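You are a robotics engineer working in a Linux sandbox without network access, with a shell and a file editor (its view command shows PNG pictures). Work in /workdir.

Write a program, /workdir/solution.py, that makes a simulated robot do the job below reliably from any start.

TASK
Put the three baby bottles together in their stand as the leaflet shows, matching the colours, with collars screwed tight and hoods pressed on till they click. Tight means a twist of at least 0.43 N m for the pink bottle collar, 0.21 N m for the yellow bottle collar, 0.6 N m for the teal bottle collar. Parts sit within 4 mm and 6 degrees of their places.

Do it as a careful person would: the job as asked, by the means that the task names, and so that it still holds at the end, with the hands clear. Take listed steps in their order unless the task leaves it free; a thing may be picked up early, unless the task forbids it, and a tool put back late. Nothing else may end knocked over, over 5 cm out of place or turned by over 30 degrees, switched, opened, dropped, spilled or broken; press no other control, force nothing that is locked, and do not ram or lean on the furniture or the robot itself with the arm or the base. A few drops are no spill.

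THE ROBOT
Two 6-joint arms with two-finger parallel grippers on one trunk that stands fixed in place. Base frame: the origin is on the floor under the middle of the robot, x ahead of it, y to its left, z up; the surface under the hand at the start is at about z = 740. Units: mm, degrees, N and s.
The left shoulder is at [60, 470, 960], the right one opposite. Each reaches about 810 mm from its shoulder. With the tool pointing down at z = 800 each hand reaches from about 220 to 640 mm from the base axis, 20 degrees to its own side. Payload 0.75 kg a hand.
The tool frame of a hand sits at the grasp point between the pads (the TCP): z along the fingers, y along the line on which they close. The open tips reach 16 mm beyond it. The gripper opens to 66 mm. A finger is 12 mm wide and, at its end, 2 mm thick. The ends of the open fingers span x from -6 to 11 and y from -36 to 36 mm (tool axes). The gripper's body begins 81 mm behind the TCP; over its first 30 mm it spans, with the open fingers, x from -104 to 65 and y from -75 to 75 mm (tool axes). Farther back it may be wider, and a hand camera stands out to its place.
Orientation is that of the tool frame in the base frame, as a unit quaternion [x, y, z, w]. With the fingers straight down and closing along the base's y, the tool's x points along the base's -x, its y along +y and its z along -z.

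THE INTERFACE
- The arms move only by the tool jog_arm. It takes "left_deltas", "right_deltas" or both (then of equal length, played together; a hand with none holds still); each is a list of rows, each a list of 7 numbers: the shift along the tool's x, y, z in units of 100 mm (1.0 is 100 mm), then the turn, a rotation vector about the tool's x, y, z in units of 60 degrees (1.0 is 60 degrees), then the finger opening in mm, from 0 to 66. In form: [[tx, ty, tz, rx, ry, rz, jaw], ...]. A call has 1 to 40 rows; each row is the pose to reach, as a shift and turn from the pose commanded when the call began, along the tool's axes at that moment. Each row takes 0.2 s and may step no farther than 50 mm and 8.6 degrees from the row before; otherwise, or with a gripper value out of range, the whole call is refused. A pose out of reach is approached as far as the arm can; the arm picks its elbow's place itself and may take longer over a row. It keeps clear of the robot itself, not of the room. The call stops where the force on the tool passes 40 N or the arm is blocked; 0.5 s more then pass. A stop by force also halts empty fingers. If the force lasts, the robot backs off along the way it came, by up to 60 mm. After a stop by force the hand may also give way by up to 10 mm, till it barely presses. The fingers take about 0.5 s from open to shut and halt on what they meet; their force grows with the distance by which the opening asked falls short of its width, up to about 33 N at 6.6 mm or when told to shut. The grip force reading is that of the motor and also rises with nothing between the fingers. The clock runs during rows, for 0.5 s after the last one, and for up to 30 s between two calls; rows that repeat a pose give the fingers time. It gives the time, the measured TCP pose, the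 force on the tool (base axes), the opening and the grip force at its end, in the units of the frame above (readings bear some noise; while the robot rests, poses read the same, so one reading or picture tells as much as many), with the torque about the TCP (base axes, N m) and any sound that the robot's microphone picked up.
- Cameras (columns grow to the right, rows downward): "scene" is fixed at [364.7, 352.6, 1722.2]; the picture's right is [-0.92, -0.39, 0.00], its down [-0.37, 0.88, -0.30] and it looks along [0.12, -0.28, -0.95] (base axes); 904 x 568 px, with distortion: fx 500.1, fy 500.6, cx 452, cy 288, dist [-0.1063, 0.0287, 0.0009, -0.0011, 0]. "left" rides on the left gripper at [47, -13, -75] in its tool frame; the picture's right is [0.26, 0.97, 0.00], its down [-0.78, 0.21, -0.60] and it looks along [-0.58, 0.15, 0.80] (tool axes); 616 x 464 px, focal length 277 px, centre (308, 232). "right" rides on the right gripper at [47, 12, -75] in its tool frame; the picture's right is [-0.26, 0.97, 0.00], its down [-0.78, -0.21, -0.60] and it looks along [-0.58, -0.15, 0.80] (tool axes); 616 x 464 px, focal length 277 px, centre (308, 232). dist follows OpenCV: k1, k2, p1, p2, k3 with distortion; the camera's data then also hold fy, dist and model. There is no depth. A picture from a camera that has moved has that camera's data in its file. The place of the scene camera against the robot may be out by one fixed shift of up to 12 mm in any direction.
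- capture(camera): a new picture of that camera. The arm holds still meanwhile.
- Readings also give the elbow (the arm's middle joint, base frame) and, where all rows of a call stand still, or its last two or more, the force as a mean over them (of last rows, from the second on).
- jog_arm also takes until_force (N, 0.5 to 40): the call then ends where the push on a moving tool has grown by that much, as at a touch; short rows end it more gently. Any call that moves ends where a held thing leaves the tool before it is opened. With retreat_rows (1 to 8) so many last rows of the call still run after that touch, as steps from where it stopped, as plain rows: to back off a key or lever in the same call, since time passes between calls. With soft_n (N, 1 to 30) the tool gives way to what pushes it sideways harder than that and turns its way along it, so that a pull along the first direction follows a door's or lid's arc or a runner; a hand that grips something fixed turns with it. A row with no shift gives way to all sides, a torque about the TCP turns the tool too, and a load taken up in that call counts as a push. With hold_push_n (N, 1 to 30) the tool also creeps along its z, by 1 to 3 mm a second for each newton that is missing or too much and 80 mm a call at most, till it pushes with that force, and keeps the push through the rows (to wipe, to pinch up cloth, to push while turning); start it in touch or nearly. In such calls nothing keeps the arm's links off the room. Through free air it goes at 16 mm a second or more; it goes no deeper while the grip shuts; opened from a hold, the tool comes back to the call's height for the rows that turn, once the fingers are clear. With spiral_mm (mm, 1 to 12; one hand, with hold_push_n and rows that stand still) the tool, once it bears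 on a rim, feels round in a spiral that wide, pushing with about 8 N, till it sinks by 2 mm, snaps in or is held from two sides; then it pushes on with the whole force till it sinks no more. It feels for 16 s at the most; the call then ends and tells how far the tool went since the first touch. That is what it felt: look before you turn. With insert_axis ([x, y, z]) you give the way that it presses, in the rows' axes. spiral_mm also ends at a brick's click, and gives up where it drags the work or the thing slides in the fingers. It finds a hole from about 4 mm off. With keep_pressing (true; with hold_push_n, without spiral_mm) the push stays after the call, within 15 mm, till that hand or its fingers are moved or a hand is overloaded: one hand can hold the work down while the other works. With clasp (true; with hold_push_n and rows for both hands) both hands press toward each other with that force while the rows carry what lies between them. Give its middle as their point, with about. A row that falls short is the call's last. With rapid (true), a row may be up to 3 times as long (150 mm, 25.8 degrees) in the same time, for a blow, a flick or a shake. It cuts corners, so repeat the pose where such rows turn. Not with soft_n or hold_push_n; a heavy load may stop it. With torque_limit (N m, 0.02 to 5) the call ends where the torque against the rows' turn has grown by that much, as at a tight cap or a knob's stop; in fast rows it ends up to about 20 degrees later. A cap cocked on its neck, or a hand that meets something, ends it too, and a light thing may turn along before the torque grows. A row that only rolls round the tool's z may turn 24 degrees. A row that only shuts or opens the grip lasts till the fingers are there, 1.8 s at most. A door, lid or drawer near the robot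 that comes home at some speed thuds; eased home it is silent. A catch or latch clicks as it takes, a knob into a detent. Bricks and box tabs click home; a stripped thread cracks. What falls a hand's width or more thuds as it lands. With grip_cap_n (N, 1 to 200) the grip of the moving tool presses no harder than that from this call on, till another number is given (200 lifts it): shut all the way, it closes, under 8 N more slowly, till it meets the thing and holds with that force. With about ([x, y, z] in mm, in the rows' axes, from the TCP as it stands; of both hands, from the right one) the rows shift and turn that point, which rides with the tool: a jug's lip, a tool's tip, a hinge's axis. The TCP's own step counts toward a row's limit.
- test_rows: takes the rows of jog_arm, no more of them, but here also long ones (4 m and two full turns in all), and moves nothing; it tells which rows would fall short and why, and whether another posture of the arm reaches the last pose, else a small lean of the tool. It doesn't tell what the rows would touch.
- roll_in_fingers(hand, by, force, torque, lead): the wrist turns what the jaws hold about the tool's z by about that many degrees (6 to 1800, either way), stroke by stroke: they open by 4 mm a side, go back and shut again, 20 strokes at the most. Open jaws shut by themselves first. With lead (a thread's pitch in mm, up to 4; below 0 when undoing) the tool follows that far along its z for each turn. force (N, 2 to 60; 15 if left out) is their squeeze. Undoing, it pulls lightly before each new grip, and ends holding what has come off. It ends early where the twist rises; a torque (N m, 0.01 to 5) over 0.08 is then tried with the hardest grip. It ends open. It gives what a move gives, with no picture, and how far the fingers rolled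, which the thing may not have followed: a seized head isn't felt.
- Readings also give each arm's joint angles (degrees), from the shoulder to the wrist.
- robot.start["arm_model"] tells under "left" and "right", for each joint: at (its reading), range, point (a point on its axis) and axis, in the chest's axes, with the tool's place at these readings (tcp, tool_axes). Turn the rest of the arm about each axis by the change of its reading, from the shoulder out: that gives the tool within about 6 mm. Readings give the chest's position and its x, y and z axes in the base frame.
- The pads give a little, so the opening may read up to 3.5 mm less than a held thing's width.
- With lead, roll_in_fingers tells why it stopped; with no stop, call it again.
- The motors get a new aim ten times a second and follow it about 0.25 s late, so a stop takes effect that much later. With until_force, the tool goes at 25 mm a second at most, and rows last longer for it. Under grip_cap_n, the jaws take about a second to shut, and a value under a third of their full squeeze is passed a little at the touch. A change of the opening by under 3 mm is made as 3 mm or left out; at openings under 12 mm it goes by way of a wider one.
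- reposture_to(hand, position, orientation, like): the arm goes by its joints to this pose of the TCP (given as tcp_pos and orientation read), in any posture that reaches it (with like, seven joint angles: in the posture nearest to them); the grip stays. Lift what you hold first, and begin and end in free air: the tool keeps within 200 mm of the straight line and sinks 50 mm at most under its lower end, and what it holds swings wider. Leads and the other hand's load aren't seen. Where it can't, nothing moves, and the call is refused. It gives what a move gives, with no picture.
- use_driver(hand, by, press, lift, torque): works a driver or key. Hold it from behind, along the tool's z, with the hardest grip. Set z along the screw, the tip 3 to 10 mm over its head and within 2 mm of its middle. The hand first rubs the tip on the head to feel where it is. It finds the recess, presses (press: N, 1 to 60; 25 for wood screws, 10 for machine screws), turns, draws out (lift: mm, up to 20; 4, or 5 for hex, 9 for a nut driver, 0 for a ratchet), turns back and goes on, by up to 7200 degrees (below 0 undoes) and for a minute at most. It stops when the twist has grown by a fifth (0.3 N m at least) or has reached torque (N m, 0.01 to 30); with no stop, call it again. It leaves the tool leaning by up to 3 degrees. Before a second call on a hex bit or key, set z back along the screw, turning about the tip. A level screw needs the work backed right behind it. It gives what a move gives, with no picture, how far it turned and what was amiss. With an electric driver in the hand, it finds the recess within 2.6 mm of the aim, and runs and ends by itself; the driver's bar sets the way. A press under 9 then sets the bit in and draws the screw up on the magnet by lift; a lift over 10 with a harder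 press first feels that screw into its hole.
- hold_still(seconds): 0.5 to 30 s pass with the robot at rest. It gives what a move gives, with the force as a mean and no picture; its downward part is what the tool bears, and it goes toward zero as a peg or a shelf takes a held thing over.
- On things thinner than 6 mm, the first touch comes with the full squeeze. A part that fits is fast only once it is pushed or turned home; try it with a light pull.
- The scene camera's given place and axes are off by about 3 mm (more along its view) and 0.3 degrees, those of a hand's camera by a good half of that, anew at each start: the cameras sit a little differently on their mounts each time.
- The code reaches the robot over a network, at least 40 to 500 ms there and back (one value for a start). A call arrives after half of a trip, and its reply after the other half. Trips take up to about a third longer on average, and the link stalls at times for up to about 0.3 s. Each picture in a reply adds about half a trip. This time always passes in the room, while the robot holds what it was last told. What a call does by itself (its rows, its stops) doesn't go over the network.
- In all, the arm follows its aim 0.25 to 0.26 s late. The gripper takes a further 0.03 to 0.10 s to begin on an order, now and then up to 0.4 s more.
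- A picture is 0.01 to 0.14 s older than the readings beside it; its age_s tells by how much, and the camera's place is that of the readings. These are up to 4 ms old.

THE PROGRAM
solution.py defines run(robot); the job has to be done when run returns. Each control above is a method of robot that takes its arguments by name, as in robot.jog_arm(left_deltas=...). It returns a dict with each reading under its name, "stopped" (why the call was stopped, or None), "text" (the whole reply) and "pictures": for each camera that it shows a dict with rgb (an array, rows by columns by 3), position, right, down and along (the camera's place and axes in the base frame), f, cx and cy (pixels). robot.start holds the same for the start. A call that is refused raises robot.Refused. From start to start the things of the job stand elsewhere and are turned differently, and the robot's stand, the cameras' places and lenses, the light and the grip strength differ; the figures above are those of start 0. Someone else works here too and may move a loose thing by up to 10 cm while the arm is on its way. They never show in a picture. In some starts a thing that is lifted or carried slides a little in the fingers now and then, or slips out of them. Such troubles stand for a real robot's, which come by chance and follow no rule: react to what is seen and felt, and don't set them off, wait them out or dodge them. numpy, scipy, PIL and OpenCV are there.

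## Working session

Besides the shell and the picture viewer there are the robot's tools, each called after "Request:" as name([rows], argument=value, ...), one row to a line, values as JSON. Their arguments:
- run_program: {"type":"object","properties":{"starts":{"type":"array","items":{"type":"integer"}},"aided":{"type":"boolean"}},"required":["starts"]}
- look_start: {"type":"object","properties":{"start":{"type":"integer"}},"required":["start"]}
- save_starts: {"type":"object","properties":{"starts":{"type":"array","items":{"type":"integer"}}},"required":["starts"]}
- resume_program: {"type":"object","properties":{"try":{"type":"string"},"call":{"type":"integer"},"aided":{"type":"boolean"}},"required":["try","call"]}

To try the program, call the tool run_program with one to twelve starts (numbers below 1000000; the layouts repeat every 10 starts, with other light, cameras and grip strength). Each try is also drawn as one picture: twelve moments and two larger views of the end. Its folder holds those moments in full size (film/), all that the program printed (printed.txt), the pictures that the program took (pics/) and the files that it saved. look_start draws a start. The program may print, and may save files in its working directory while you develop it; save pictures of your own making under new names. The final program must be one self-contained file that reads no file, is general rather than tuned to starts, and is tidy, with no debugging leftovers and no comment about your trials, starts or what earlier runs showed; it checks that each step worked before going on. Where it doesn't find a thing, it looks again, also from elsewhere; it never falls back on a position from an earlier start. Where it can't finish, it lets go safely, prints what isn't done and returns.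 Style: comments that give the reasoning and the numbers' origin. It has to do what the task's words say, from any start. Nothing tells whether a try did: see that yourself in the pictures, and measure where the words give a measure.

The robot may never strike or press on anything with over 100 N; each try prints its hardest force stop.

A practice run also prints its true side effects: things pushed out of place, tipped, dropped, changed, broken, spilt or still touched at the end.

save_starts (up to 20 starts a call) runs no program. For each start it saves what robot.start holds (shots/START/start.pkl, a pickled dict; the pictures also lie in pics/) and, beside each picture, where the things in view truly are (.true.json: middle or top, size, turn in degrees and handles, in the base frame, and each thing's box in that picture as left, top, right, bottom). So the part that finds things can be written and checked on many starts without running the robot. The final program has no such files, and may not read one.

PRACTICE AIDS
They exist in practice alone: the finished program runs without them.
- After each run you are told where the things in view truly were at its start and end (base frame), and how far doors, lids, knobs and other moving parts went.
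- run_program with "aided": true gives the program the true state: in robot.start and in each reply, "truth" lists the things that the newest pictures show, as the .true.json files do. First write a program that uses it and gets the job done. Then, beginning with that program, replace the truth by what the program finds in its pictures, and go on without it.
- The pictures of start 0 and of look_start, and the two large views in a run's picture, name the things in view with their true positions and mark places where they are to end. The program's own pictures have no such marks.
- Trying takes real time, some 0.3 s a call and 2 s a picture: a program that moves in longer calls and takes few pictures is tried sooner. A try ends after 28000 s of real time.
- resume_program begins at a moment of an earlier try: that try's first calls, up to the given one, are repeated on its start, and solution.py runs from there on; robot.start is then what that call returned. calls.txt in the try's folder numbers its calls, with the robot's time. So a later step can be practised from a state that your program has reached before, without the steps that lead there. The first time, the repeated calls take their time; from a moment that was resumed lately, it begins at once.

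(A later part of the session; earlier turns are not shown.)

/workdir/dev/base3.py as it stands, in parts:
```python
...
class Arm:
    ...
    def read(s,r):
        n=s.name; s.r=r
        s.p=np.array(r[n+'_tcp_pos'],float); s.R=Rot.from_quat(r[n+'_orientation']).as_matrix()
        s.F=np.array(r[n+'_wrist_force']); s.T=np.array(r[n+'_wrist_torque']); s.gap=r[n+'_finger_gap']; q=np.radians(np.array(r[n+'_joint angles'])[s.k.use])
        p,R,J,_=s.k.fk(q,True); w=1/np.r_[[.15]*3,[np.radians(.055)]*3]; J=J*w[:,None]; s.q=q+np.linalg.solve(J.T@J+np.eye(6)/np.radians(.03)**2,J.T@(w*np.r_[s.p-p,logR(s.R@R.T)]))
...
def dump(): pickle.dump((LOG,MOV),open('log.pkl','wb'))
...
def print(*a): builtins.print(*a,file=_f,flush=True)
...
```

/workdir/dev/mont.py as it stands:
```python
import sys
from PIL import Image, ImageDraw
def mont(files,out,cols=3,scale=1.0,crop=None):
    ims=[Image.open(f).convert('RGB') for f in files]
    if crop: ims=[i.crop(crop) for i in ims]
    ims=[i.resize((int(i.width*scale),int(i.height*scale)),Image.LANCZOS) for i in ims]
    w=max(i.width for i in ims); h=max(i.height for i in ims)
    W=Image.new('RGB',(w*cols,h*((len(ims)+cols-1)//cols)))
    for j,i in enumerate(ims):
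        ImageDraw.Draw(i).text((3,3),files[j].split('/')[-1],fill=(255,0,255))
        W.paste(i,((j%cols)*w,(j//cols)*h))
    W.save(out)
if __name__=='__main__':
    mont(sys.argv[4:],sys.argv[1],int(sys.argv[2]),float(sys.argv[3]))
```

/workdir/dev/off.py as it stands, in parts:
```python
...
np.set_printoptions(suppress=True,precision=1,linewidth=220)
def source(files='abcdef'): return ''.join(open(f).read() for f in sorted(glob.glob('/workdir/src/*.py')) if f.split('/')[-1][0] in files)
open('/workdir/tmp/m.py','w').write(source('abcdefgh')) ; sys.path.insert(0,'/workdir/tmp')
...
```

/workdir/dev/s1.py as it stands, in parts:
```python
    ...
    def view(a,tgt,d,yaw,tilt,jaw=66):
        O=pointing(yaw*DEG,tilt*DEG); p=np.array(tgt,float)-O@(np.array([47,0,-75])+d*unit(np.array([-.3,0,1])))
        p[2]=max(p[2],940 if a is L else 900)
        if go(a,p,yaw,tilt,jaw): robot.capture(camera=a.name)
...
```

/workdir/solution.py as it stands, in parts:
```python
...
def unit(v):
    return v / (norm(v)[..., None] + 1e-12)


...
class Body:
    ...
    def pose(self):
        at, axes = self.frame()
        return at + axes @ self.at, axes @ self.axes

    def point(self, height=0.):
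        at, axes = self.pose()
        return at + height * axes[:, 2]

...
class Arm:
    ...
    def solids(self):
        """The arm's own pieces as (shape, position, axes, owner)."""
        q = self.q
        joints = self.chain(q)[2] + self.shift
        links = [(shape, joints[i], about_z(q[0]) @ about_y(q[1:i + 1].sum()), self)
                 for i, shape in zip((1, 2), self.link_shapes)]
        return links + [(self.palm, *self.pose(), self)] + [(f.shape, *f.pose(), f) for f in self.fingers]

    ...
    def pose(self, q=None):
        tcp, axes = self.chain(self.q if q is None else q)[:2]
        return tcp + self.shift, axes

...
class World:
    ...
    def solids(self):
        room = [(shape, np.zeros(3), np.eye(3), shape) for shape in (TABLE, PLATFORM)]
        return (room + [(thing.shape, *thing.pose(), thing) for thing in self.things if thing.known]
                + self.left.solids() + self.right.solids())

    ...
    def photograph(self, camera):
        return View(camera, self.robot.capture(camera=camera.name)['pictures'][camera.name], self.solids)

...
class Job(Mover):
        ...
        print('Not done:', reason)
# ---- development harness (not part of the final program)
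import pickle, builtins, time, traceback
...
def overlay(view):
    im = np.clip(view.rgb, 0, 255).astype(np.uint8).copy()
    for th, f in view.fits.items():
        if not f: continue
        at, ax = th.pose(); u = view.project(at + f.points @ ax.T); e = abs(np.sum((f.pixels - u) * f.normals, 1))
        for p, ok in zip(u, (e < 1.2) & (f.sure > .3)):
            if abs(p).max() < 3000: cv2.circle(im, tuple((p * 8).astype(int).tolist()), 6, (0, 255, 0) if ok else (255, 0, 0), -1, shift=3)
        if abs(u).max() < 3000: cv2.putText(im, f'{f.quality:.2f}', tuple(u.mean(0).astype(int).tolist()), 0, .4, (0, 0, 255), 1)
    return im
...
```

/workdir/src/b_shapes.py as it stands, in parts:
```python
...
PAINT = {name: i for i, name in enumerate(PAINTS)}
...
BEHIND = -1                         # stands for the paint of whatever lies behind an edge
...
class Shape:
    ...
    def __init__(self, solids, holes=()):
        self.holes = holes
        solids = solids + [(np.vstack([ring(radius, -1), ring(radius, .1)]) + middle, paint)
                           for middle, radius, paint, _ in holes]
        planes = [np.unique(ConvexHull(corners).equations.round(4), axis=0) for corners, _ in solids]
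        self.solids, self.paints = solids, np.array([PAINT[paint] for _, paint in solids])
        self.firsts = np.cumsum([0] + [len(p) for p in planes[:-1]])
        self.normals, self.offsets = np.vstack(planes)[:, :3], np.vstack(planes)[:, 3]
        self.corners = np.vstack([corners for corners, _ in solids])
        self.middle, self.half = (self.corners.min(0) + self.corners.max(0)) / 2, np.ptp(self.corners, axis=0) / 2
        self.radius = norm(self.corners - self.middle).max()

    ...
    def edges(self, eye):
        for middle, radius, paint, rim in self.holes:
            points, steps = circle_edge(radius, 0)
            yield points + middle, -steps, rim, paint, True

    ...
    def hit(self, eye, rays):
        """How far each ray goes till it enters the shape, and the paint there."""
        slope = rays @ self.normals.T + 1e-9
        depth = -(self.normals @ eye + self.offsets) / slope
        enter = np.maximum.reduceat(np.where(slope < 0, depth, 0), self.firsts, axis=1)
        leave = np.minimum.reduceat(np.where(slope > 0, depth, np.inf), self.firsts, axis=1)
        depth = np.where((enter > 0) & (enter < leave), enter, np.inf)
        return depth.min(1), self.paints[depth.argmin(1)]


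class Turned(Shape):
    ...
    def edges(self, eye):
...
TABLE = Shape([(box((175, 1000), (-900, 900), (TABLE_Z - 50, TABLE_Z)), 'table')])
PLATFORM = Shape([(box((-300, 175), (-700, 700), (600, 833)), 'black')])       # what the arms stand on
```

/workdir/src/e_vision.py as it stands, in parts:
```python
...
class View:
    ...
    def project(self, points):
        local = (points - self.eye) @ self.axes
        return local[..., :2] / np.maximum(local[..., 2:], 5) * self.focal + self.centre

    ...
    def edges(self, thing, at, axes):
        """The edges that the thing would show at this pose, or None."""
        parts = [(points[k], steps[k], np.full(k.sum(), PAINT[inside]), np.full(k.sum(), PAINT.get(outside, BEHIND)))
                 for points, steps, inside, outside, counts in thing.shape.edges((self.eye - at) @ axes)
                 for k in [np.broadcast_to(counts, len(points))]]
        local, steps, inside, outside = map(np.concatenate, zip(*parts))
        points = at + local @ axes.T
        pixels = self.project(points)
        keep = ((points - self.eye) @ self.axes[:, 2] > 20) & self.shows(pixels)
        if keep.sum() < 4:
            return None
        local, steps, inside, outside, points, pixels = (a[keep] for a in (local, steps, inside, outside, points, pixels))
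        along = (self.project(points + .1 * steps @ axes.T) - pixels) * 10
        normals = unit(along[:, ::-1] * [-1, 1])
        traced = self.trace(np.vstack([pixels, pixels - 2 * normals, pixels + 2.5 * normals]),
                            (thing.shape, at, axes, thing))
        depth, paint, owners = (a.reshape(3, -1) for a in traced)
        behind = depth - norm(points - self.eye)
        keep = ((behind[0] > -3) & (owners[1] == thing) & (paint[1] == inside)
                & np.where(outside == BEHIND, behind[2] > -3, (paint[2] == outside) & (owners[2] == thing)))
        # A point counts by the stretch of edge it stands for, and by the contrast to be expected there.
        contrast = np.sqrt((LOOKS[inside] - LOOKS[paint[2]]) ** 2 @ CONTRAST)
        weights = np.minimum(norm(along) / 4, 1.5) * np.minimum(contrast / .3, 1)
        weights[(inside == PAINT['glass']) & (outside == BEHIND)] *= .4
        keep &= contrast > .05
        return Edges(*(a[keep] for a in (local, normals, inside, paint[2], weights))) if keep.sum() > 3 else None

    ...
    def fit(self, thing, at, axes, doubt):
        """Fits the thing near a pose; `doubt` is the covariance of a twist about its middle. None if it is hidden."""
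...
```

```bash
cd /workdir/runs/015_start0 && cut -c1-260 log.txt | sed -n '18,200p' | sed 's/ tr:[.0-9]*//g'
```

```text
#17 R t=48 n=25 (301.3,-497.8,1018.6) q6=2 F(6,-1,2) T(-0.03,-0.21,0.02) gap 65.9   
== bring_stand #17
#18 L t=53 n=21 (459.2,162.0,819.7) q6=63 F(-6,6,1) T(0.08,0.16,0.02) gap 42.0   
#19 look left 0.4s fi:1.00 fi:1.00 st:.82(1.7,-0.6,-0.0) yc:.98 tc:.98 ph:.99 yh:.99 pc:1.00 th:1.00!22/0
#20 L t=56 n=7 (459.0,161.4,770.6) q6=63 F(1,-1,2) T(0.15,0.11,-0.01) gap 42.0   
#21 L t=57 n=2 (460.1,163.5,771.3) q6=64 F(9,-7,-4) T(0.08,0.11,0.00) gap 42.0   
#22 L t=58 n=2 (462.3,161.9,774.6) q6=63 F(-1,1,-4) T(-0.14,-0.09,0.02) gap 42.0   
#23 L t=59 n=3 (461.8,161.7,775.1) q6=62 F(-1,2,-0) T(0.00,-0.13,0.09) gap 13.4 {'grip_cap_n': 200}  
#24 L t=65 n=24 (351.8,110.4,773.8) q6=6 F(7,-9,-0) T(0.18,0.09,-0.28) gap 13.4   
#25 L t=70 n=24 (258.7,69.5,774.6) q6=-55 F(6,-8,-1) T(-0.11,-0.02,-0.19) gap 13.4   
#26 L t=73 n=3 (258.6,68.9,774.8) q6=-55 F(-0,1,-0) T(-0.12,-0.10,-0.07) gap 36.5 {'grip_cap_n': 200}  
#27 L t=75 n=6 (258.4,69.2,827.1) q6=-55 F(-0,1,-4) T(-0.13,-0.11,0.03) gap 36.5   
#28 L t=78 n=11 (301.6,168.3,953.9) q6=2 F(5,-7,-0) T(0.16,0.09,0.00) gap 65.9   
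#29 look left 0.6s fi:.93 fi:1.00 st:.97(1.6,0.1,0.1) te:.77 te:.71 te:.87 yc:.95 yh:.99 th:.98 tc:.96 pc:.96 ph:.97
#30 look scene 0.5s st:.98(1.7,0.1,0.1) yc:.94 tc:.96 pc:.91 te:.94 te:.93 te:.91 ph:.92 yh:.96 th:.99 yb:.84!16/1 pb:.00!0/1 tb:.00!0/0
== watch right #30
#31 R t=84 n=20 (289.2,-113.3,1000.0) q6=-42 F(0,-2,3) T(-0.15,0.13,0.10) gap 65.9   
== take left teal bottle teal bottle #31
#32 L t=87 n=12 (445.6,396.1,905.6) q6=0 F(1,0,3) T(0.00,0.18,0.03) gap 65.9   
#33 look left 0.4s fi:.98 fi:1.00 tb:.91(2.8,0.8,0.1) te:.90 te:.93 te:.90 pb:.86 yb:.68!14/0
#34 L t=90 n=7 (467.0,392.7,843.7) q6=-1 F(-7,1,3) T(0.01,0.20,-0.01) gap 65.9   
#35 look left 0.3s fi:.92 fi:1.00 tb:.79(2.8,0.7,0.1) te:.92 te:.90 yb:.73!11/0 pb:.00!0/1
#36 L t=92 n=5 (474.3,391.9,826.7) q6=-0 F(-6,2,2) T(0.04,0.19,0.02) gap 65.9   
#37 L t=93 n=3 (475.4,392.1,826.8) q6=-1 F(-7,1,2) T(0.07,-0.16,-0.03) gap 52.9 {'grip_cap_n': 20}  
#38 L t=95 n=6 (476.4,392.5,861.8) q6=-1 F(-0,0,-5) T(-0.04,-0.13,-0.05) gap 52.9   
== put left stand teal bottle #38
#39 L t=100 n=18 (436.9,71.0,878.6) q6=-1 F(-7,8,-2) T(-0.15,-0.07,0.00) gap 52.9   
#40 look left 0.3s fi:.85 fi:1.00 tb:.71(0.5,0.1,0.5) st:1.00(1.7,0.1,0.0) pc:.97!29/0
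#41 look right 0.3s fi:.90 fi:1.00 st:.94(1.8,0.1,0.0) tb:.84(0.8,0.1,0.4) te:.98 te:.51!5/0 te:1.00!6/0 pb:.00!0/0
#42 L t=102 n=4 (437.9,70.8,859.3) q6=-1 F(1,-2,3) T(0.18,0.10,-0.04) gap 52.9   
#43 L t=103 n=2 (438.6,70.5,860.6) q6=-0 F(-0,1,-5) T(-0.13,-0.12,0.03) gap 52.9   
#44 L t=104 n=2 (438.5,69.5,860.9) q6=-0 F(8,-8,-2) T(0.17,0.10,0.02) gap 52.9   
#45 look left 0.3s fi:.91 fi:1.00 tb:.70(1.2,0.1,0.6) st:1.00(1.8,0.2,0.0) pc:.92
#46 look right 0.2s fi:.88 fi:1.00 st:.93(1.8,0.2,0.0) tb:.84(1.3,0.1,0.6) te:.99 te:.84
#47 L t=108 n=13 (439.6,70.3,830.3) q6=-1 F(1,-2,3) T(0.15,0.18,0.00) gap 52.9   
#48 L t=109 n=3 (440.1,70.7,829.4) q6=-1 F(2,-2,3) T(0.14,0.11,-0.01) gap 65.9 {'grip_cap_n': 200}  
#49 L t=112 n=8 (439.6,70.8,901.9) q6=-1 F(-0,-0,-6) T(-0.09,-0.12,-0.01) gap 65.9   
#50 look left 0.3s fi:.93 fi:1.00 tb:.87(1.9,-0.5,-2.4)<1.6/0> st:.99(1.9,0.2,-0.0) pc:.94 th:.99 yc:.99 tc:.97!23/0 ph:1.00!8/0
#51 look right 0.4s fi:.87 fi:1.00 st:.94(1.8,0.3,0.0) tb:.91(1.8,-0.2,-1.5) te:.99 te:.97 te:.95 pb:.12!4/0 yb:.00!0/0
== take left pink bottle pink bottle #51
#52 L t=116 n=14 (529.2,385.4,905.7) q6=0 F(9,-2,-0) T(0.08,0.16,-0.03) gap 65.9   
#53 look left 0.3s fi:.99 fi:1.00 pb:.87(2.2,0.3,0.0) te:.97 te:.91 yb:.85
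#54 L t=119 n=7 (549.5,382.3,847.2) q6=-1 F(-8,2,2) T(0.03,0.18,0.03) gap 65.9   
#55 look left 0.2s fi:.91 fi:1.00 pb:.80(2.1,0.3,0.1) te:.95 yb:.08!9/1 te:.92
#56 L t=121 n=5 (558.9,382.2,826.7) q6=-0 F(-7,1,2) T(-0.01,0.15,0.03) gap 65.9   
#57 L t=122 n=3 (559.8,382.4,826.1) q6=-0 F(-5,1,2) T(-0.08,0.02,0.03) gap 52.7 {'grip_cap_n': 20}  
#58 L t=124 n=6 (559.0,382.6,857.4) q6=0 F(-2,0,-5) T(-0.08,-0.18,0.04) gap 52.7   
== put left stand pink bottle #58
#59 L t=129 n=21 (265.4,103.5,880.9) q6=-1 F(4,-7,-2) T(0.15,0.10,0.02) gap 52.7   
#60 look left 0.3s fi:1.00 fi:1.00 pb:.67(1.2,0.7,0.8) st:1.00(1.8,0.2,0.0) ph:.96!21/0 tb:.00!0/1
#61 look right 0.3s fi:.83 fi:1.00!24/0 st:.98(1.8,0.3,0.0) pb:.92(1.4,0.9,0.6) tb:.90 te:.99 te:.94 yb:.92 te:1.00
#62 L t=132 n=5 (263.1,103.2,859.3) q6=0 F(-0,-2,4) T(0.19,0.05,-0.03) gap 52.7   
#63 L t=133 n=2 (264.3,100.7,861.2) q6=0 F(-4,6,1) T(-0.11,-0.10,-0.04) gap 52.7   
#64 look left 0.2s fi:1.00 fi:.99 pb:.72(0.9,0.8,1.1) st:.72(1.7,0.3,0.0) ph:.92!21/0
#65 look right 0.3s fi:.88 fi:1.00!24/0 st:.99(1.7,0.3,0.0) pb:.91(0.9,0.9,1.0) tb:.90 te:.99 te:.95 yb:.92 te:1.00
#66 L t=137 n=14 (265.4,100.0,827.1) q6=-0 F(-0,-0,11) T(0.28,0.09,-0.04) gap 52.7   
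#67 L t=140 n=3 (265.2,99.9,827.0) q6=-0 F(-1,1,-1) T(-0.11,-0.12,-0.01) gap 65.7 {'grip_cap_n': 200}  
#68 L t=142 n=8 (266.8,100.6,900.8) q6=-0 F(-0,0,-5) T(-0.14,-0.12,-0.03) gap 65.7   
#69 look left 0.3s fi:1.00 fi:.99 st:.80(1.7,0.3,0.0) pb:.84(1.8,0.2,-1.5)<2.0/0> yc:.99 ph:.98 yh:1.00 tc:.97 th:.91 pc:.94 tb:.00!0/1
#70 look right 0.3s fi:.90 fi:1.00!24/0 st:.99(1.7,0.4,0.0) pb:.90(1.7,0.4,-0.9)<1.6/0> tb:.91 te:.99 te:.96 yb:.92 te:1.00
== take left yellow bottle yellow bottle #70
#71 L t=148 n=20 (613.2,374.7,896.8) q6=-1 F(-8,2,-1) T(-0.03,0.12,0.01) gap 65.7   
#72 look left 0.2s fi:1.00 fi:1.00 yb:.88(2.9,0.1,-0.2) te:.98
#73 L t=150 n=6 (634.9,372.8,837.2) q6=-0 F(-10,1,1) T(-0.04,0.20,0.05) gap 65.7   
#74 look left 0.2s fi:1.00 fi:.99 yb:.80(2.7,-0.1,-0.1) te:.94
#75 L t=152 n=4 (642.4,370.7,827.0) q6=-0 F(-11,2,2) T(-0.01,0.19,0.01) gap 65.7   
#76 L t=153 n=3 (644.9,370.9,828.1) q6=-1 F(-3,0,1) T(-0.02,0.19,-0.01) gap 52.9 {'grip_cap_n': 20}  
#77 L t=155 n=6 (643.5,370.6,856.3) q6=-1 F(-1,0,-5) T(-0.05,-0.14,0.00) gap 52.9   
== put left stand yellow bottle #77
#78 L t=162 n=28 (352.9,85.7,886.5) q6=-26 F(1,-2,2) T(0.14,0.11,0.00) gap 52.9   
#79 look left 0.3s fi:.95 fi:1.00 yb:.72(1.9,0.4,-0.5)<1.5/2> st:.91(1.6,0.4,-0.0) te:.83 pc:.94!23/0
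#80 look right 0.3s fi:.87 fi:1.00 st:.99(1.6,0.4,-0.0) pb:.89 tb:.91 yb:.89(2.0,0.5,-0.2)<1.5/2> te:.94 te:1.00
#81 L t=164 n=5 (353.0,86.5,863.5) q6=-25 F(0,-2,3) T(0.16,0.06,0.01) gap 52.9   
#82 look left 0.4s fi:1.00 fi:1.00 yb:.73(1.2,0.7,-0.6) st:.90(1.6,0.4,-0.0) pc:.93 te:.79!21/0
#83 look right 0.4s fi:.88 fi:1.00 st:.99(1.6,0.4,-0.0) pb:.87 tb:.90 yb:.85(1.2,0.8,-0.5) te:.94 te:.99 te:.97!15/0
#84 L t=169 n=13 (352.3,86.1,829.1) q6=-28 F(1,-1,4) T(0.17,0.16,0.05) gap 52.9   
#85 L t=171 n=3 (352.1,86.1,829.0) q6=-28 F(0,-1,0) T(0.14,0.13,0.06) gap 65.9 {'grip_cap_n': 200}  
#86 L t=173 n=8 (351.6,86.5,901.7) q6=-24 F(-0,-1,-6) T(-0.09,-0.12,0.00) gap 65.9   
#87 look left 0.5s fi:.96 fi:1.00 st:.90(1.6,0.4,-0.0) tb:.89 yb:.81(1.2,0.8,0.3) te:.87 pc:.95 tc:.95 th:.94
#88 look right 0.4s fi:.88 fi:1.00 st:.99(1.6,0.4,-0.0) pb:.86 yb:.92(1.3,0.7,0.2) tb:.91 te:.96 te:1.00 te:.99
== watch right #88
#89 R t=175 n=3 (292.5,-113.1,1003.4) q6=-43 F(2,1,-3) T(-0.10,0.21,0.06) gap 65.9   
== take left teat teat #89
#90 L t=180 n=16 (522.4,303.1,838.8) q6=-0 F(2,-1,2) T(0.07,0.13,0.01) gap 47.9   
#91 look left 0.3s fi:.99 fi:1.00 te:.96(2.2,-0.0,0.5) te:.86
#92 L t=182 n=6 (537.6,302.9,792.9) q6=0 F(-6,2,3) T(0.03,0.17,0.06) gap 47.9   
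#93 look left 0.2s fi:.96 fi:.99 te:.97(2.2,-0.0,0.5) te:.92
#94 L t=184 n=5 (544.9,297.4,773.0) q6=-1 F(-6,3,3) T(0.02,0.16,0.00) gap 47.9   
#95 L t=186 n=2 (544.4,298.8,772.7) q6=-1 F(6,-3,-5) T(-0.03,-0.06,-0.01) gap 47.9   
#96 L t=186 n=2 (545.7,299.9,773.6) q6=-0 F(8,-3,-4) T(0.07,0.16,-0.03) gap 47.9   
#97 L t=190 n=3 (545.3,300.3,773.6) q6=-0 F(7,-4,1) T(0.07,0.09,0.01) gap 18.9 {'grip_cap_n': 10}  
#98 L t=192 n=6 (545.4,301.0,808.6) q6=-0 F(-2,-1,-5) T(-0.02,-0.18,-0.04) gap 18.3   
== put left yellow bottle teat #98
#99 L t=196 n=17 (351.0,89.4,915.7) q6=0 F(0,-1,3) T(0.17,0.14,0.00) gap 18.3   
#100 look left 0.4s te:.42!315/2(1.2,0.1,0.8) st:.68(1.6,0.4,-0.0) yb:.85(1.3,0.7,-0.0) tb:.92 pc:.97
#101 look right 0.4s fi:.89 fi:.98 st:.97(1.6,0.4,-0.0) pb:.84 yb:.93(1.4,0.7,-0.1) tb:.90 te:.85(1.1,0.6,1.3) te:.98 te:1.00
#102 L t=199 n=5 (351.0,88.3,896.5) q6=1 F(-3,2,1) T(0.14,0.11,-0.04) gap 18.3   
#103 look left 0.4s te:.36!301/2(1.8,0.8,0.8)<0.9/2> st:.81(1.6,0.4,-0.0) yb:.87(1.4,0.8,-0.2) tb:.92 pc:.93
#104 look right 0.5s fi:.87 fi:1.00 st:.98(1.6,0.5,-0.0) pb:.84 yb:.93(1.4,0.8,-0.2) tb:.90 te:.86(2.0,1.0,1.0)<0.6/2> te:.98 te:1.00
#105 L t=202 n=6 (350.5,88.3,886.5) q6=1 F(0,-0,7) T(0.08,0.08,0.02) gap 18.3   
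#106 L t=204 n=3 (351.4,87.4,886.5) q6=1 F(3,-3,0) T(0.12,0.14,0.01) gap 48.3 {'grip_cap_n': 200}  
#107 L t=206 n=6 (351.2,89.4,943.7) q6=-0 F(-0,0,-6) T(-0.15,-0.08,0.03) gap 48.3   
#108 look left 0.5s fi:1.00 fi:.92 te:.96(1.8,-0.3,-0.8) st:.68(1.6,0.5,-0.0) tb:.91 tc:.97 yb:.87(1.4,0.8,-0.4) th:.99 pc:.95 yh:1.00 yc:.90
#109 look right 0.5s fi:.91 fi:.99 st:.98(1.5,0.5,-0.0) pb:.86 tb:.90 yb:.93(1.4,0.9,-0.4) te:.95(1.6,-0.1,-0.4) te:.98 te:1.00
== take left teat teat #109
#110 L t=212 n=15 (605.9,291.7,835.8) q6=-0 F(-9,3,0) T(0.01,0.08,0.04) gap 48.3   
#111 look left 0.2s fi:1.00 fi:1.00 te:.98(2.7,-0.4,0.4)
#112 L t=214 n=5 (623.4,289.9,789.5) q6=-0 F(-10,3,3) T(0.00,0.18,-0.01) gap 48.3   
#113 look left 0.3s fi:.98 fi:.94 te:.95(2.6,-0.4,0.4)
#114 L t=216 n=4 (630.0,288.2,774.1) q6=-1 F(-9,4,3) T(0.01,0.17,0.03) gap 48.3   
#115 L t=219 n=3 (631.3,286.9,774.8) q6=-1 F(-5,2,2) T(0.00,0.07,0.03) gap 19.1 {'grip_cap_n': 10}  
#116 L t=221 n=6 (629.7,287.0,804.0) q6=-1 F(-0,1,-4) T(-0.01,-0.17,-0.01) gap 18.5   
== put left pink bottle teat #116
#117 L t=227 n=24 (264.0,101.9,919.6) q6=-1 F(0,-2,4) T(0.14,0.10,0.01) gap 18.5   
#118 look left 1.2s te:.46!316/3(0.8,1.1,-0.7)<0.6/2> st:.47!276/1(1.5,0.5,-0.0) yb:.94 tb:.87 pb:.77(1.5,0.9,-0.8) yc:.95 te:.95 yh:1.00 tc:.98 th:.96 pc:.94!28/0
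#119 look right 0.5s fi:.89 fi:.96!24/0 st:.97(1.5,0.6,-0.0) pb:.89(1.5,0.9,-0.8) tb:.90 yb:.86 te:.96 te:.52!72/1(0.8,1.1,-0.7)<0.6/2> te:.99
!! FAILED put the teat is not in the fingers
```

```bash
cd /workdir/runs/015_start0 && ls pics | grep -E '11[89]|10[01]' ; python3 /workdir/dev/mont.py /workdir/tmp/a.png 2 1.3 ov/118.jpg ov/119.jpg ov/103.jpg ov/104.jpg
```

```text
101_left.json
101_left.png
```

View /workdir/tmp/a.png

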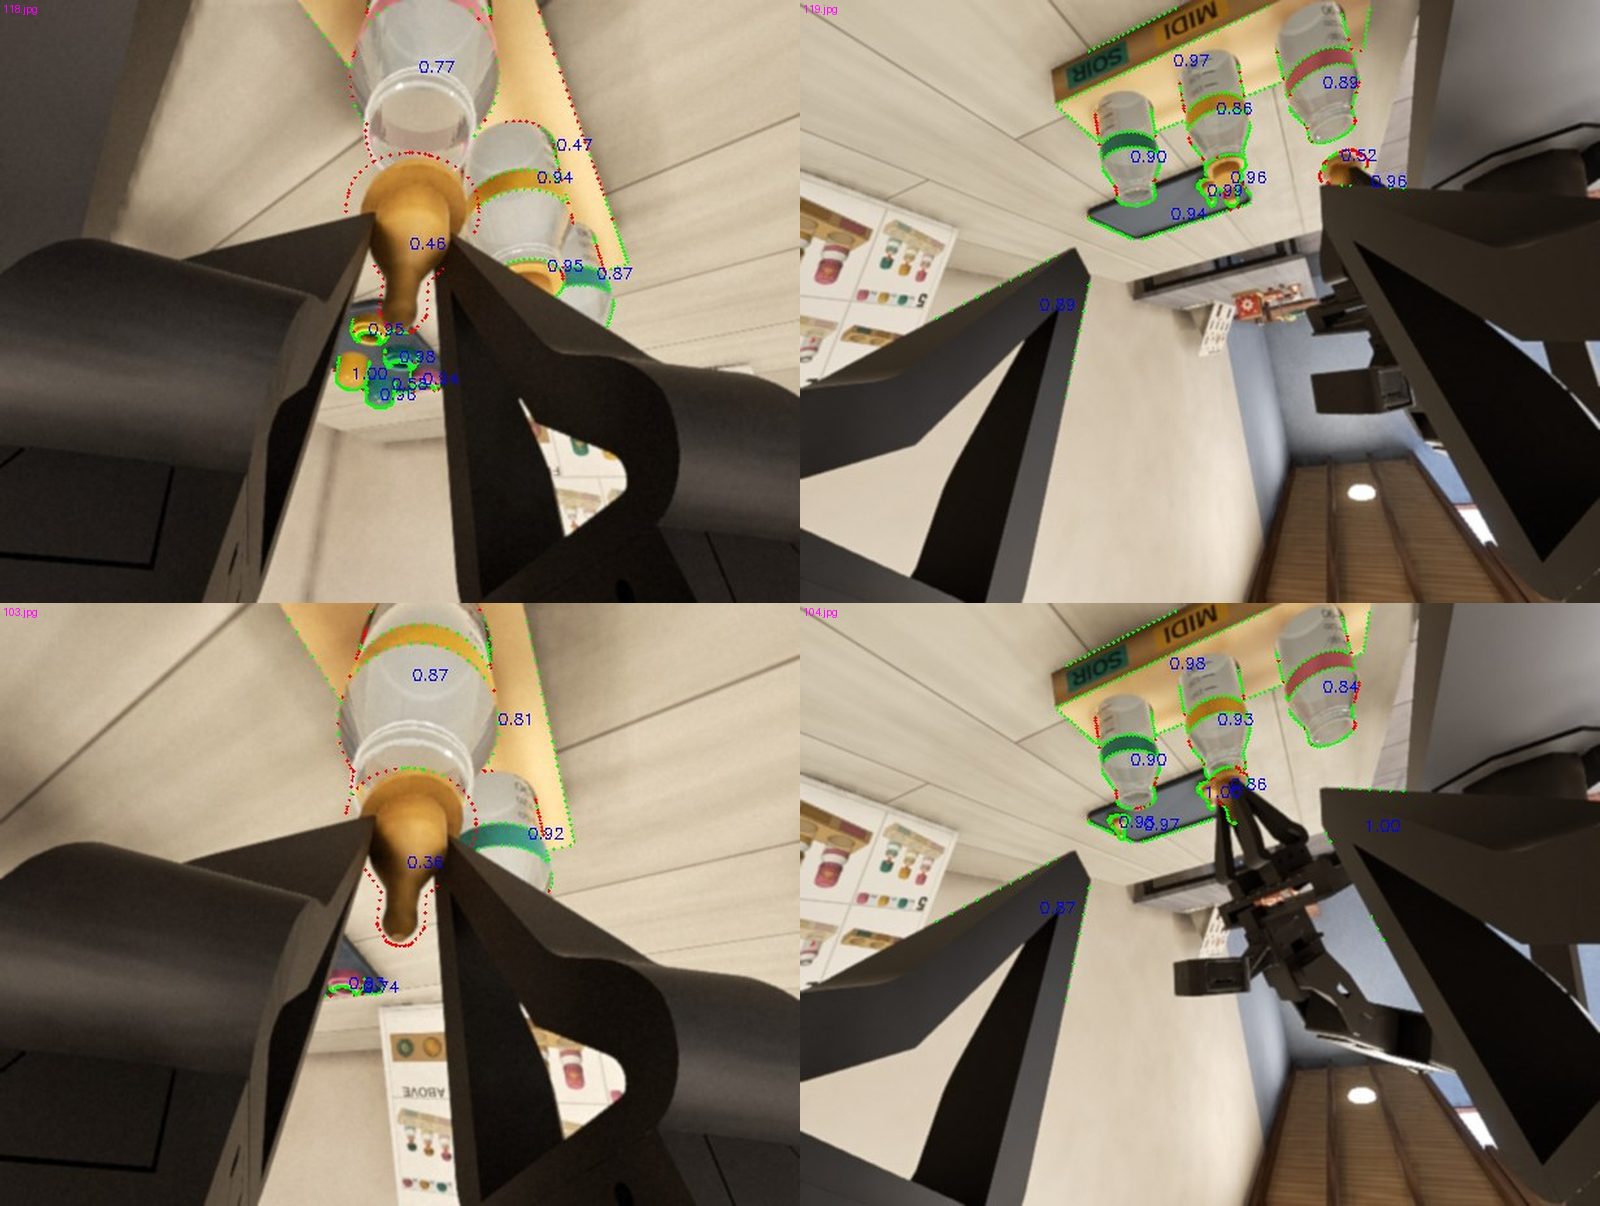

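```bash
cd /workdir && export OMP_NUM_THREADS=1 && python3 - <<'E'
p='src/b_shapes.py'; s=open(p).read()
s=s.replace("""        self.holes = holes
""","""        self.holes, self.squash = holes, np.ones(3)     # a soft thing is seen scaled by this while it is gripped
""")
s=s.replace("""        slope = rays @ self.normals.T + 1e-9
        depth = -(self.normals @ eye + self.offsets) / slope
""","""        normals = self.normals / self.squash
        slope = rays @ normals.T + 1e-9
        depth = -(normals @ eye + self.offsets) / slope
""")
open(p,'w').write(s)
p='src/e_vision.py'; s=open(p).read()
s=s.replace("""        parts = [(points[k], steps[k], np.full(k.sum(), PAINT[inside]), np.full(k.sum(), PAINT.get(outside, BEHIND)))
                 for points, steps, inside, outside, counts in thing.shape.edges((self.eye - at) @ axes)
                 for k in [np.broadcast_to(counts, len(points))]]
""","""        parts, squash = [], thing.shape.squash
        for points, steps, inside, outside, counts in thing.shape.edges((self.eye - at) @ axes / squash):
            k = np.broadcast_to(counts, len(points))
            parts.append((points[k] * squash, steps[k] * squash,
                          np.full(k.sum(), PAINT[inside]), np.full(k.sum(), PAINT.get(outside, BEHIND))))
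""")
open(p,'w').write(s)
E
cat > dev/replay.py <<'E'
# replays a run's replies through its own (or the current) program up to a call; gives the job as it stood before that call
import pickle,sys,glob,time,cv2,numpy as np,types,os
np.set_printoptions(suppress=True,precision=2,linewidth=220)
class Stop(BaseException): pass
def decode(r):
    r=dict(r)
    if r.get('pictures'): r['pictures']={k:{**v,'rgb':cv2.imdecode(v['rgb'],1)} for k,v in r['pictures'].items()}
    return r
class Tape:
    class Refused(Exception): pass
    def __init__(s,run): s.start,s.calls=pickle.load(open(f'/workdir/runs/{run}/calls.pkl','rb')); s.n=0; s.stop=10**9; s.hook=None
    def __getattr__(s,name):
        def call(**kw):
            if s.n>=min(s.stop-1,len(s.calls)): raise Stop
            nm,k,r=s.calls[s.n]
            if nm!=name or kw.get('camera')!=k.get('camera'): print('deviates at',s.n+1); raise Stop
            s.n+=1
            if s.hook: s.hook(s.n)
            return decode(r)
        return call
def module(run=None):
    src=open(f'/workdir/runs/{run}/solution.py').read().split('# ---- development harness')[0] if run else ''.join(open(f).read() for f in sorted(glob.glob('/workdir/src/*.py')))
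    name='old' if run else 'new'; open(f'/workdir/tmp/{name}.py','w').write(src); sys.path.insert(0,'/workdir/tmp'); sys.modules.pop(name,None)
    return __import__(name)
def states(run,calls):
    """Pickles of the job just before each of these calls, made with the run's own program, and cached."""
    path=lambda n:f'/workdir/runs/{run}/state{n}.pkl'
    need=[n for n in calls if not os.path.exists(path(n))]
    if need:
        m=module(run); tape=Tape(run); tape.stop=max(need)+1; job=m.Job(tape)
        class P(pickle.Pickler):
            def persistent_id(s,o): return 'tape' if o is tape else 'TABLE' if o is m.TABLE else 'PLATFORM' if o is m.PLATFORM else None
        def hook(n):
            if n in need:
                with open(path(n),'wb') as f: P(f).dump(job)
        tape.hook=hook
        try: job.run()
        except (Stop,m.Failed): pass
def load(run,n,m):
    """The job before call n, with the classes of module m; the next call gives that call's reply."""
    states(run,[n]); tape=Tape(run); tape.n=n-1
    class U(pickle.Unpickler):
        def persistent_load(s,k): return tape if k=='tape' else getattr(m,k)
        def find_class(s,mod,name): return getattr(m,name) if mod=='old' else super().find_class(mod,name)
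    job=U(open(f'/workdir/runs/{run}/state{n}.pkl','rb')).load()
    for a in job.arms:
        a.errors=a.errors.copy(); a.offset,a.sag,a.play,a.shift=np.split(a.errors,[6,12,18])
    return job
def camera(job,n):
    return {'scene':job.overhead,'left':job.left.camera,'right':job.right.camera}[job.robot.calls[n-1][1]['camera']]
def draw(view,fits,sc=1):
    im=cv2.resize(np.clip(view.rgb,0,255).astype(np.uint8),None,fx=sc,fy=sc,interpolation=cv2.INTER_CUBIC)
    for th,f in fits.items():
        if not f: continue
        at,ax=f.pose; u=view.project(at+f.points@ax.T); e=abs(np.sum((f.pixels-u)*f.normals,1))
        for p,ok in zip(u,(e<1.2)&(f.sure>.3)): cv2.circle(im,tuple((((p+.5)*sc-.5)*8).astype(int).tolist()),8,(0,255,0) if ok else (255,0,0),-1,shift=3)
        cv2.putText(im,f'{f.quality:.2f}',tuple((u.mean(0)*sc).astype(int).tolist()),0,.4,(0,0,255),1)
    return im
E
cat > tmp/t.py <<'E'
import sys; sys.path.insert(0,'/workdir/dev')
from replay import *
run='015_start0'; states(run,[100,101,103,104,118]); m=module()
for n in (100,101,103,118):
    j=load(run,n,m)
    for s in j.solids():
        s[0].squash=np.ones(3)
    th=j.left.held; v=j.photograph(camera(j,n))
    z=th.axes[:,2]; x=m.unit(np.cross([0,1,0],z)); th.axes=np.c_[x,np.cross(z,x),z]
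    res=[]
    for sx in (.95,1,1.05,1.1,1.15):
      for sy in (.7,.73,.76,.79,.82):
        for sz in (1,1.05):
          th.shape.squash=np.array([sx,sy,sz]); f=v.fit(th,*th.pose(),np.diag(np.r_[.7,.7,.7,.02,.02,.001]**2))
          e=np.sum((f.pixels-v.project(f.pose[0]+f.points@f.pose[1].T))*f.normals,1)
          res.append((np.average(np.minimum(abs(e),2),weights=f.weights),f.quality,sx,sy,sz,*(f.pose[0]-th.point())))
    print(n,j.left.gap); print(np.array(sorted(res)[:4]))
E
python3 tmp/t.py
```

```text
100 18.3
[[ 0.52  0.83  1.    0.79  1.    0.79 -0.26 -0.97]
 [ 0.52  0.81  1.    0.76  1.    0.44  0.03 -0.4 ]
 [ 0.53  0.81  0.95  0.76  1.   -0.37  0.9   0.08]
 [ 0.55  0.84  1.05  0.79  1.    1.41 -1.01 -1.67]]
101 18.3
[[ 0.41  0.94  0.95  0.82  1.   -0.58  0.23 -0.09]
 [ 0.45  0.91  0.95  0.79  1.   -0.4   0.09 -0.13]
 [ 0.45  0.91  1.    0.79  1.   -0.53  0.24 -0.09]
 [ 0.46  0.9   1.    0.76  1.   -0.54  0.17 -0.1 ]]
103 18.3
[[ 0.49  0.83  0.95  0.76  1.   -0.59  0.57  0.  ]
 [ 0.52  0.82  1.    0.76  1.    0.15 -0.15 -0.75]
 [ 0.54  0.83  1.    0.79  1.    0.46 -0.51 -1.44]
 [ 0.55  0.83  1.05  0.79  1.    1.16 -1.2  -2.14]]
118 18.5
[[ 0.5   0.81  1.05  0.79  1.    1.81 -1.8  -1.16]
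 [ 0.54  0.82  1.    0.79  1.    1.26 -0.87 -0.44]
 [ 0.56  0.82  1.    0.76  1.    0.8  -0.55  0.29]
 [ 0.57  0.81  0.95  0.76  1.    0.28  0.38  0.98]]
```

```bash
cd /workdir && cat dev/e8.py dev/e9.py | cut -c1-220; for r in 011 012; do echo $r; tail -40 runs/${r}_start0/log.txt | cut -c1-170; done
```

```text
def roll(L,deg,step,jaw,tag,**kw):
    n=int(np.ceil(abs(deg)/step)); rows=[[0,0,0,0,0,deg*(k+1)/n/60,jaw] for k in range(n)]
    r=L.robot.jog_arm(left_deltas=rows,**kw); L.read(r); L.show(tag+' q6 %.1f'%np.degrees(L.q[5]),r,False); print('      right T',r['right_wrist_torque'],r['right_wrist_force']); return r
def main(robot):
    L,R=arms(robot); L.jaw=66; R.jaw=0
    roll(L,-40,20,66,'back')
    for k in range(9):
        L.grip(0,4,grip_cap_n=200); r=roll(L,160,10,0,'turn',torque_limit=0.15); c=tr(L,'teal bottle collar'); tr(R,'teal baby')
        if r['stopped']: break
        L.grip(60,3); roll(L,-160,22,60,'back')
    L.grip(60,3); tr(L,'teal bottle collar'); roll(L,-60,22,60,'back'); L.grip(0,4)
    for k in range(30):
        r=roll(L,3,1.5,0,'tight'); tr(L,'teal bottle collar')
        if k%5==0: tr(R,'teal baby')
def main(robot):
    L,R=arms(robot); L.grip(66,3); R.grip(66,3); L.resync(); R.resync()
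    L.go(L.true()[0]+60*UP); L.joint([330,330,1000],ori(-30,0)); R.go(R.true()[0]+140*UP)
    C=tr(R,'teal bottle collar')
    c=np.array([577.,-303,745]); O=ori(18,25); ax=O[:,0]*3; gz=28
    R.joint([400,-100,980],ori(50,30)); R.joint(c+130*UP,O); R.go(c+70*UP-ax,O,fine=1); R.snap('hood'); R.go(c+gz*UP-ax,O,step=12); R.grip(0,5,grip_cap_n=12); tr(R,'teal bottle hood')
    rel=R.true()[1].T@(c-R.true()[0]); Rr=R.true()[1]
    R.go(c+210*UP-ax,O); O=Rz(38)@Rr; w=C+13*UP
    R.joint(w+60*UP-O@rel,O); over(R,'teal bottle hood',w+40*UP,O)
    R.go(R.true()[0]-24*UP,O,step=5,tag='in',free=False); tr(R,'teal bottle hood')
    for k in range(6):
        R.go(R.true()[0]-4*UP,O,step=2,tag='in',free=False); tr(R,'teal bottle hood')
        if R.err[2]>3: break
    R.grip(66,3); tr(R,'teal bottle hood'); R.go(R.true()[0]+70*UP); c=tr(R,'teal bottle hood'); R.joint([300,-300,950],ori(40,10))
    O=ori(-55,0); ax=O[:,0]*3
    L.joint(c+95*UP-ax,O,jaw=12); L.snap('s'); L.go(c+66*UP-ax,O,fine=1); L.snap('s')
    for k in range(12):
        L.play(L.line(L.true()[0]-3*UP,O,1.5),tag='press',free=False) if k==0 else L.call('jog_arm','press',left_deltas=[[0,0,.015,0,0,0,12],[0,0,.03,0,0,0,12],[0,0,.03,0,0,0,12]]); tr(L,'teal bottle hood')
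        if L.F[2]>32: break
    print(L.r['text'],list(L.r))
    L.call('jog_arm','up',left_deltas=[[0,0,-.1*k,0,0,0,12] for k in range(1,8)]); tr(L,'teal bottle hood'); tr(L,'teal bottle collar')
011
l grip t 212.8 at [383.5   3.1 870.5] F [ 3.7 -3.3  0.3] T [0 3 2] gap 65.9 gf 0.1 
r grip t 214.3 at [383.1   0.3 803.7] F [ 0.4 -0.9 -0.6] T [ 7 -3  5] gap 65.9 gf 0.1 
l  t 216.1 at [382.5   2.8 929.3] err [-1.  -0.3 -1.2] [ 0.3  0.2 -0. ] F [-9.2 14.1 -2.8] T [-15  -4   0] gap 65.9 gf 0.0 
l  t 220.1 at [ 329.4  332.2 1001.5] err [-0.6  2.2  1.6] [-0.4 -0.3 -0.4] F [ 7.  -3.8  2.1] T [14 14  1] gap 65.9 gf 0.1 
r  t 222.3 at [380.4   1.  939.3] err [-2.7  0.8 -4.4] [-0.3  0.2  0.5] F [-0.2  0.2 -5.6] T [19 -1 -2] gap 65.9 gf 0.1 
      truth teal bottle collar [381.0, 3.0, 863.0] -112.0 0 [853.0, 873.0]
r  t 225.8 at [ 400.  -100.7  978.9] err [-0.1 -0.7 -1.1] [ 0.2 -0.1 -0. ] F [ 0.6  0.4 -4.8] T [ 13 -11   0] gap 65.9 gf 0.2 
r  t 229.0 at [ 575.  -302.7  874.8] err [-2.   0.3 -0.2] [ 0.2  0.2 -0.2] F [-8.  -2.2  0.9] T [-4 22 -6] gap 65.9 gf 0.0 
r  t 230.4 at [ 580.  -302.5  817.9] err [ 0.4 -0.3  1.6] [-0.1  0.   0.2] F [1.7 0.8 2.2] T [-6 21 -4] gap 65.9 gf 0.0 
r + t 231.2 at [ 579.2 -302.2  815. ] err [-0.4 -0.  -1.3] [ 0.1  0.3 -0.2] F [0.3 0.2 1.7] T [-10  19   5] gap 65.9 gf 0.1 
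r  t 233.1 at [ 579.8 -300.5  774.6] err [0.2 1.7 0.4] [-0.  -0.3  0.1] F [1.3 0.8 3.2] T [-12  17   3] gap 65.9 gf 0.1 
r grip t 236.1 at [ 579.3 -300.4  773.5] F [-0.3 -1.   2.1] T [ 7  0 -6] gap 43.5 gf 9.2 
      truth teal bottle hood [576.0, -300.0, 766.0] -111.0 0 [745.0, 788.0]
r  t 239.2 at [ 580.6 -303.4  953.8] err [ 1.  -1.2 -2.5] [0.3 0.1 0. ] F [-0.6 -0.2 -5.3] T [ 12 -16   0] gap 43.3 gf 10.2 
r  t 243.0 at [382.5   6.5 954.1] err [ 1.2  0.1 -0.4] [-1.  -0.4 -0.2] F [-2.  -4.9  0.2] T [-14  12   1] gap 42.8 gf 9.7 
      truth teal bottle hood [382.0, 4.0, 949.0] -76.0 1 [927.0, 971.0]
r over t 244.6 at [381.1   5.3 930.2] err [-0.4 -0.2 -2.3] [0.2 0.2 0. ] F [1.5 2.7 3.1] T [-21   5  -4] gap 42.8 gf 9.6 
      truth teal bottle hood [380.0, 3.0, 925.0] -76.0 0 [904.0, 947.0]
r over t 245.8 at [383.6   4.3 932.6] err [ 1.6 -1.  -0.1] [-0.  -0.2 -0.3] F [-4.4 -5.7 -1. ] T [ 1  2 -1] gap 42.8 gf 9.3 
r in t 248.1 at [384.1   4.6 909.9] err [0.5 0.3 1.2] [0.2 0.  0.2] F [0.8 1.1 3.5] T [-21   8  -1] gap 44.3 gf 13.4 
      truth teal bottle hood [383.0, 2.0, 905.0] -76.0 0 [883.0, 927.0]
r in t 249.5 at [384.3   4.5 907.2] err [ 0.2 -0.   1.3] [0.1 0.1 0.2] F [0.8 1.3 3.1] T [-19  17  -3] gap 44.3 gf 13.3 
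      truth teal bottle hood [383.0, 2.0, 902.0] -76.0 0 [881.0, 924.0]
r in t 250.9 at [383.8   4.1 904.7] err [-0.5 -0.4  1.5] [0.  0.1 0.2] F [ 0.1 -0.4  3. ] T [-16  15   0] gap 44.3 gf 13.7 
      truth teal bottle hood [383.0, 2.0, 900.0] -76.0 0 [878.0, 921.0]
r in t 252.3 at [383.8   4.1 903.4] err [-0.   0.   2.7] [0.1 0.1 0. ] F [0.5 0.3 2.2] T [-16  14   0] gap 44.3 gf 13.9 
      truth teal bottle hood [383.0, 2.0, 898.0] -76.0 0 [877.0, 920.0]
r in t 253.8 at [383.6   4.  902.3] err [-0.2 -0.2  2.9] [0.2 0.1 0. ] F [2.3 1.4 4.5] T [-15  12  -1] gap 44.3 gf 13.2 
      truth teal bottle hood [382.0, 2.0, 897.0] -76.0 0 [876.0, 919.0]
r in t 255.2 at [383.6   4.3 900.1] err [0.  0.3 1.8] [0.1 0.1 0.1] F [-0.1  0.9  3.9] T [-10  13  -2] gap 44.3 gf 13.3 
      truth teal bottle hood [382.0, 2.0, 895.0] -76.0 0 [874.0, 917.0]
r in t 256.6 at [383.8   5.1 899.6] err [0.2 0.8 3.5] [ 0.4 -0.1 -0. ] F [1.8 2.6 6.1] T [-20  25   1] gap 44.3 gf 13.8 
      truth teal bottle hood [383.0, 3.0, 895.0] -76.0 0 [873.0, 916.0]
r grip t 258.2 at [383.6   4.3 898.5] F [1.1 0.8 3.7] T [-13  16  -4] gap 65.9 gf 0.0 
      truth teal bottle hood [381.0, 3.0, 889.0] -79.0 0 [868.0, 911.0]
r  t 260.0 at [382.2   5.4 967.5] err [-1.5  1.1 -1. ] [-0.3  0.1  0.4] F [ 0.5 -1.1 -4.7] T [ 23 -11   5] gap 65.9 gf 0.1 
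      truth teal bottle hood [381.0, 3.0, 889.0] -79.0 0 [868.0, 911.0]
r  t 263.8 at [ 300.  -297.3  953.5] err [-0.   2.7  3.5] [ 1.2 -0.6 -0.2] F [4.2 5.3 0.6] T [0 2 1] gap 65.9 gf 0.0 
012
l  t 267.5 at [382.9   2.5 965.4] err [1.5 0.1 1.2] [ 0.4 -0.4  0. ] F [-8.6 12.6 -4.2] T [-15   1  -4] gap 12.4 gf 0.0 
l  t 268.9 at [380.6   3.  929.9] err [-0.8  0.6 -4.4] [0.2 0.1 0.1] F [ 10.8 -13.6   1.6] T [16  7 -5] gap 12.4 gf 0.0 
l + t 269.8 at [381.3   3.2 933.7] err [-0.2  0.8 -0.5] [0.2 0.2 0.1] F [-1.6 -0.2 -4.6] T [-10 -11   2] gap 12.4 gf 0.0 
l press t 271.2 at [381.4   3.3 930.5] err [ 0.2  0.1 -0.3] [-0.2 -0.3 -0.1] F [  9.8 -12.7   1.2] T [ 9 16  0] gap 12.4 gf 0.1 
l press t 272.4 at [381.2   3.4 928.8] F [ 6.4 -8.1 -0.5] T [ 7 13  2] gap 12.4 gf 0.0 
      truth teal bottle hood [381.0, 3.0, 889.0] -67.0 0 [868.0, 911.0]
l press t 273.8 at [381.5   2.9 927.6] F [  9.  -12.1   2.6] T [ 9 16  2] gap 12.4 gf 0.0 
      truth teal bottle hood [381.0, 3.0, 889.0] -67.0 0 [868.0, 911.0]
l press t 275.2 at [381.6   2.8 927.8] F [ 6.4 -8.4  2.6] T [13 14  4] gap 12.4 gf 0.1 
      truth teal bottle hood [381.0, 3.0, 889.0] -67.0 0 [868.0, 911.0]
l press t 276.6 at [382.    2.3 927.7] F [  6.9 -11.2   4.7] T [14 16  1] gap 12.4 gf 0.1 
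      truth teal bottle hood [382.0, 2.0, 889.0] -67.0 0 [867.0, 910.0]
l press t 278.0 at [382.    2.5 927.6] F [ 8.  -9.7  6.2] T [17 17  2] gap 12.4 gf 0.1 
      truth teal bottle hood [382.0, 2.0, 889.0] -67.0 0 [867.0, 910.0]
l press t 279.4 at [382.8   1.4 927.7] F [ 7.4 -9.   7.3] T [17 19  5] gap 12.4 gf 0.1 
      truth teal bottle hood [382.0, 1.0, 889.0] -67.0 1 [867.0, 911.0]
l press t 280.8 at [382.5   1.7 927.8] F [ 4.8 -6.9  7.8] T [10 18  1] gap 12.4 gf 0.2 
      truth teal bottle hood [382.0, 1.0, 889.0] -67.0 1 [867.0, 911.0]
l press t 282.2 at [382.7   1.5 927.7] F [ 6.2 -9.2  9.4] T [17 16  1] gap 12.4 gf 0.1 
      truth teal bottle hood [382.0, 1.0, 889.0] -67.0 1 [867.0, 911.0]
l press t 283.6 at [383.1   1.2 927.8] F [ 4.5 -6.1 11.2] T [20 17  0] gap 12.4 gf 0.1 
      truth teal bottle hood [383.0, 1.0, 889.0] -67.0 1 [867.0, 911.0]
l press t 285.1 at [383.2   1.  927.9] F [ 4.5 -6.9 13.1] T [21 19  2] gap 12.4 gf 0.0 
      truth teal bottle hood [383.0, 0.0, 889.0] -67.0 1 [867.0, 911.0]
l press t 286.4 at [384.1   0.  928.1] F [ 4.  -6.3 15.9] T [25 16  2] gap 12.4 gf 0.1 
      truth teal bottle hood [384.0, 0.0, 889.0] -67.0 2 [867.0, 911.0]
l press t 287.9 at [384.2  -0.3 928.3] F [ 4.7 -5.9 15.2] T [24 18  2] gap 12.4 gf 0.0 
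      truth teal bottle hood [384.0, -1.0, 889.0] -67.0 2 [867.0, 912.0]
l press t 289.3 at [384.7  -1.  928.4] F [ 4.4 -4.7 18.2] T [25 17  6] gap 12.4 gf 0.1 
      truth teal bottle hood [384.0, -1.0, 889.0] -67.0 2 [867.0, 912.0]
l press t 290.7 at [385.2  -1.6 928.4] F [ 4.5 -5.  19.7] T [26 18  1] gap 12.4 gf 0.0 
      truth teal bottle hood [385.0, -2.0, 889.0] -67.0 3 [866.0, 912.0]
l up t 292.9 at [374.8  12.9 953.7] F [-0.1  0.2 -5.3] T [-14 -14  -4] gap 12.4 gf 0.1 
      truth teal bottle hood [381.0, 4.0, 889.0] -67.0 0 [868.0, 910.0]
      truth teal bottle collar [381.0, 3.0, 863.0] -113.0 0 [853.0, 873.0]
```

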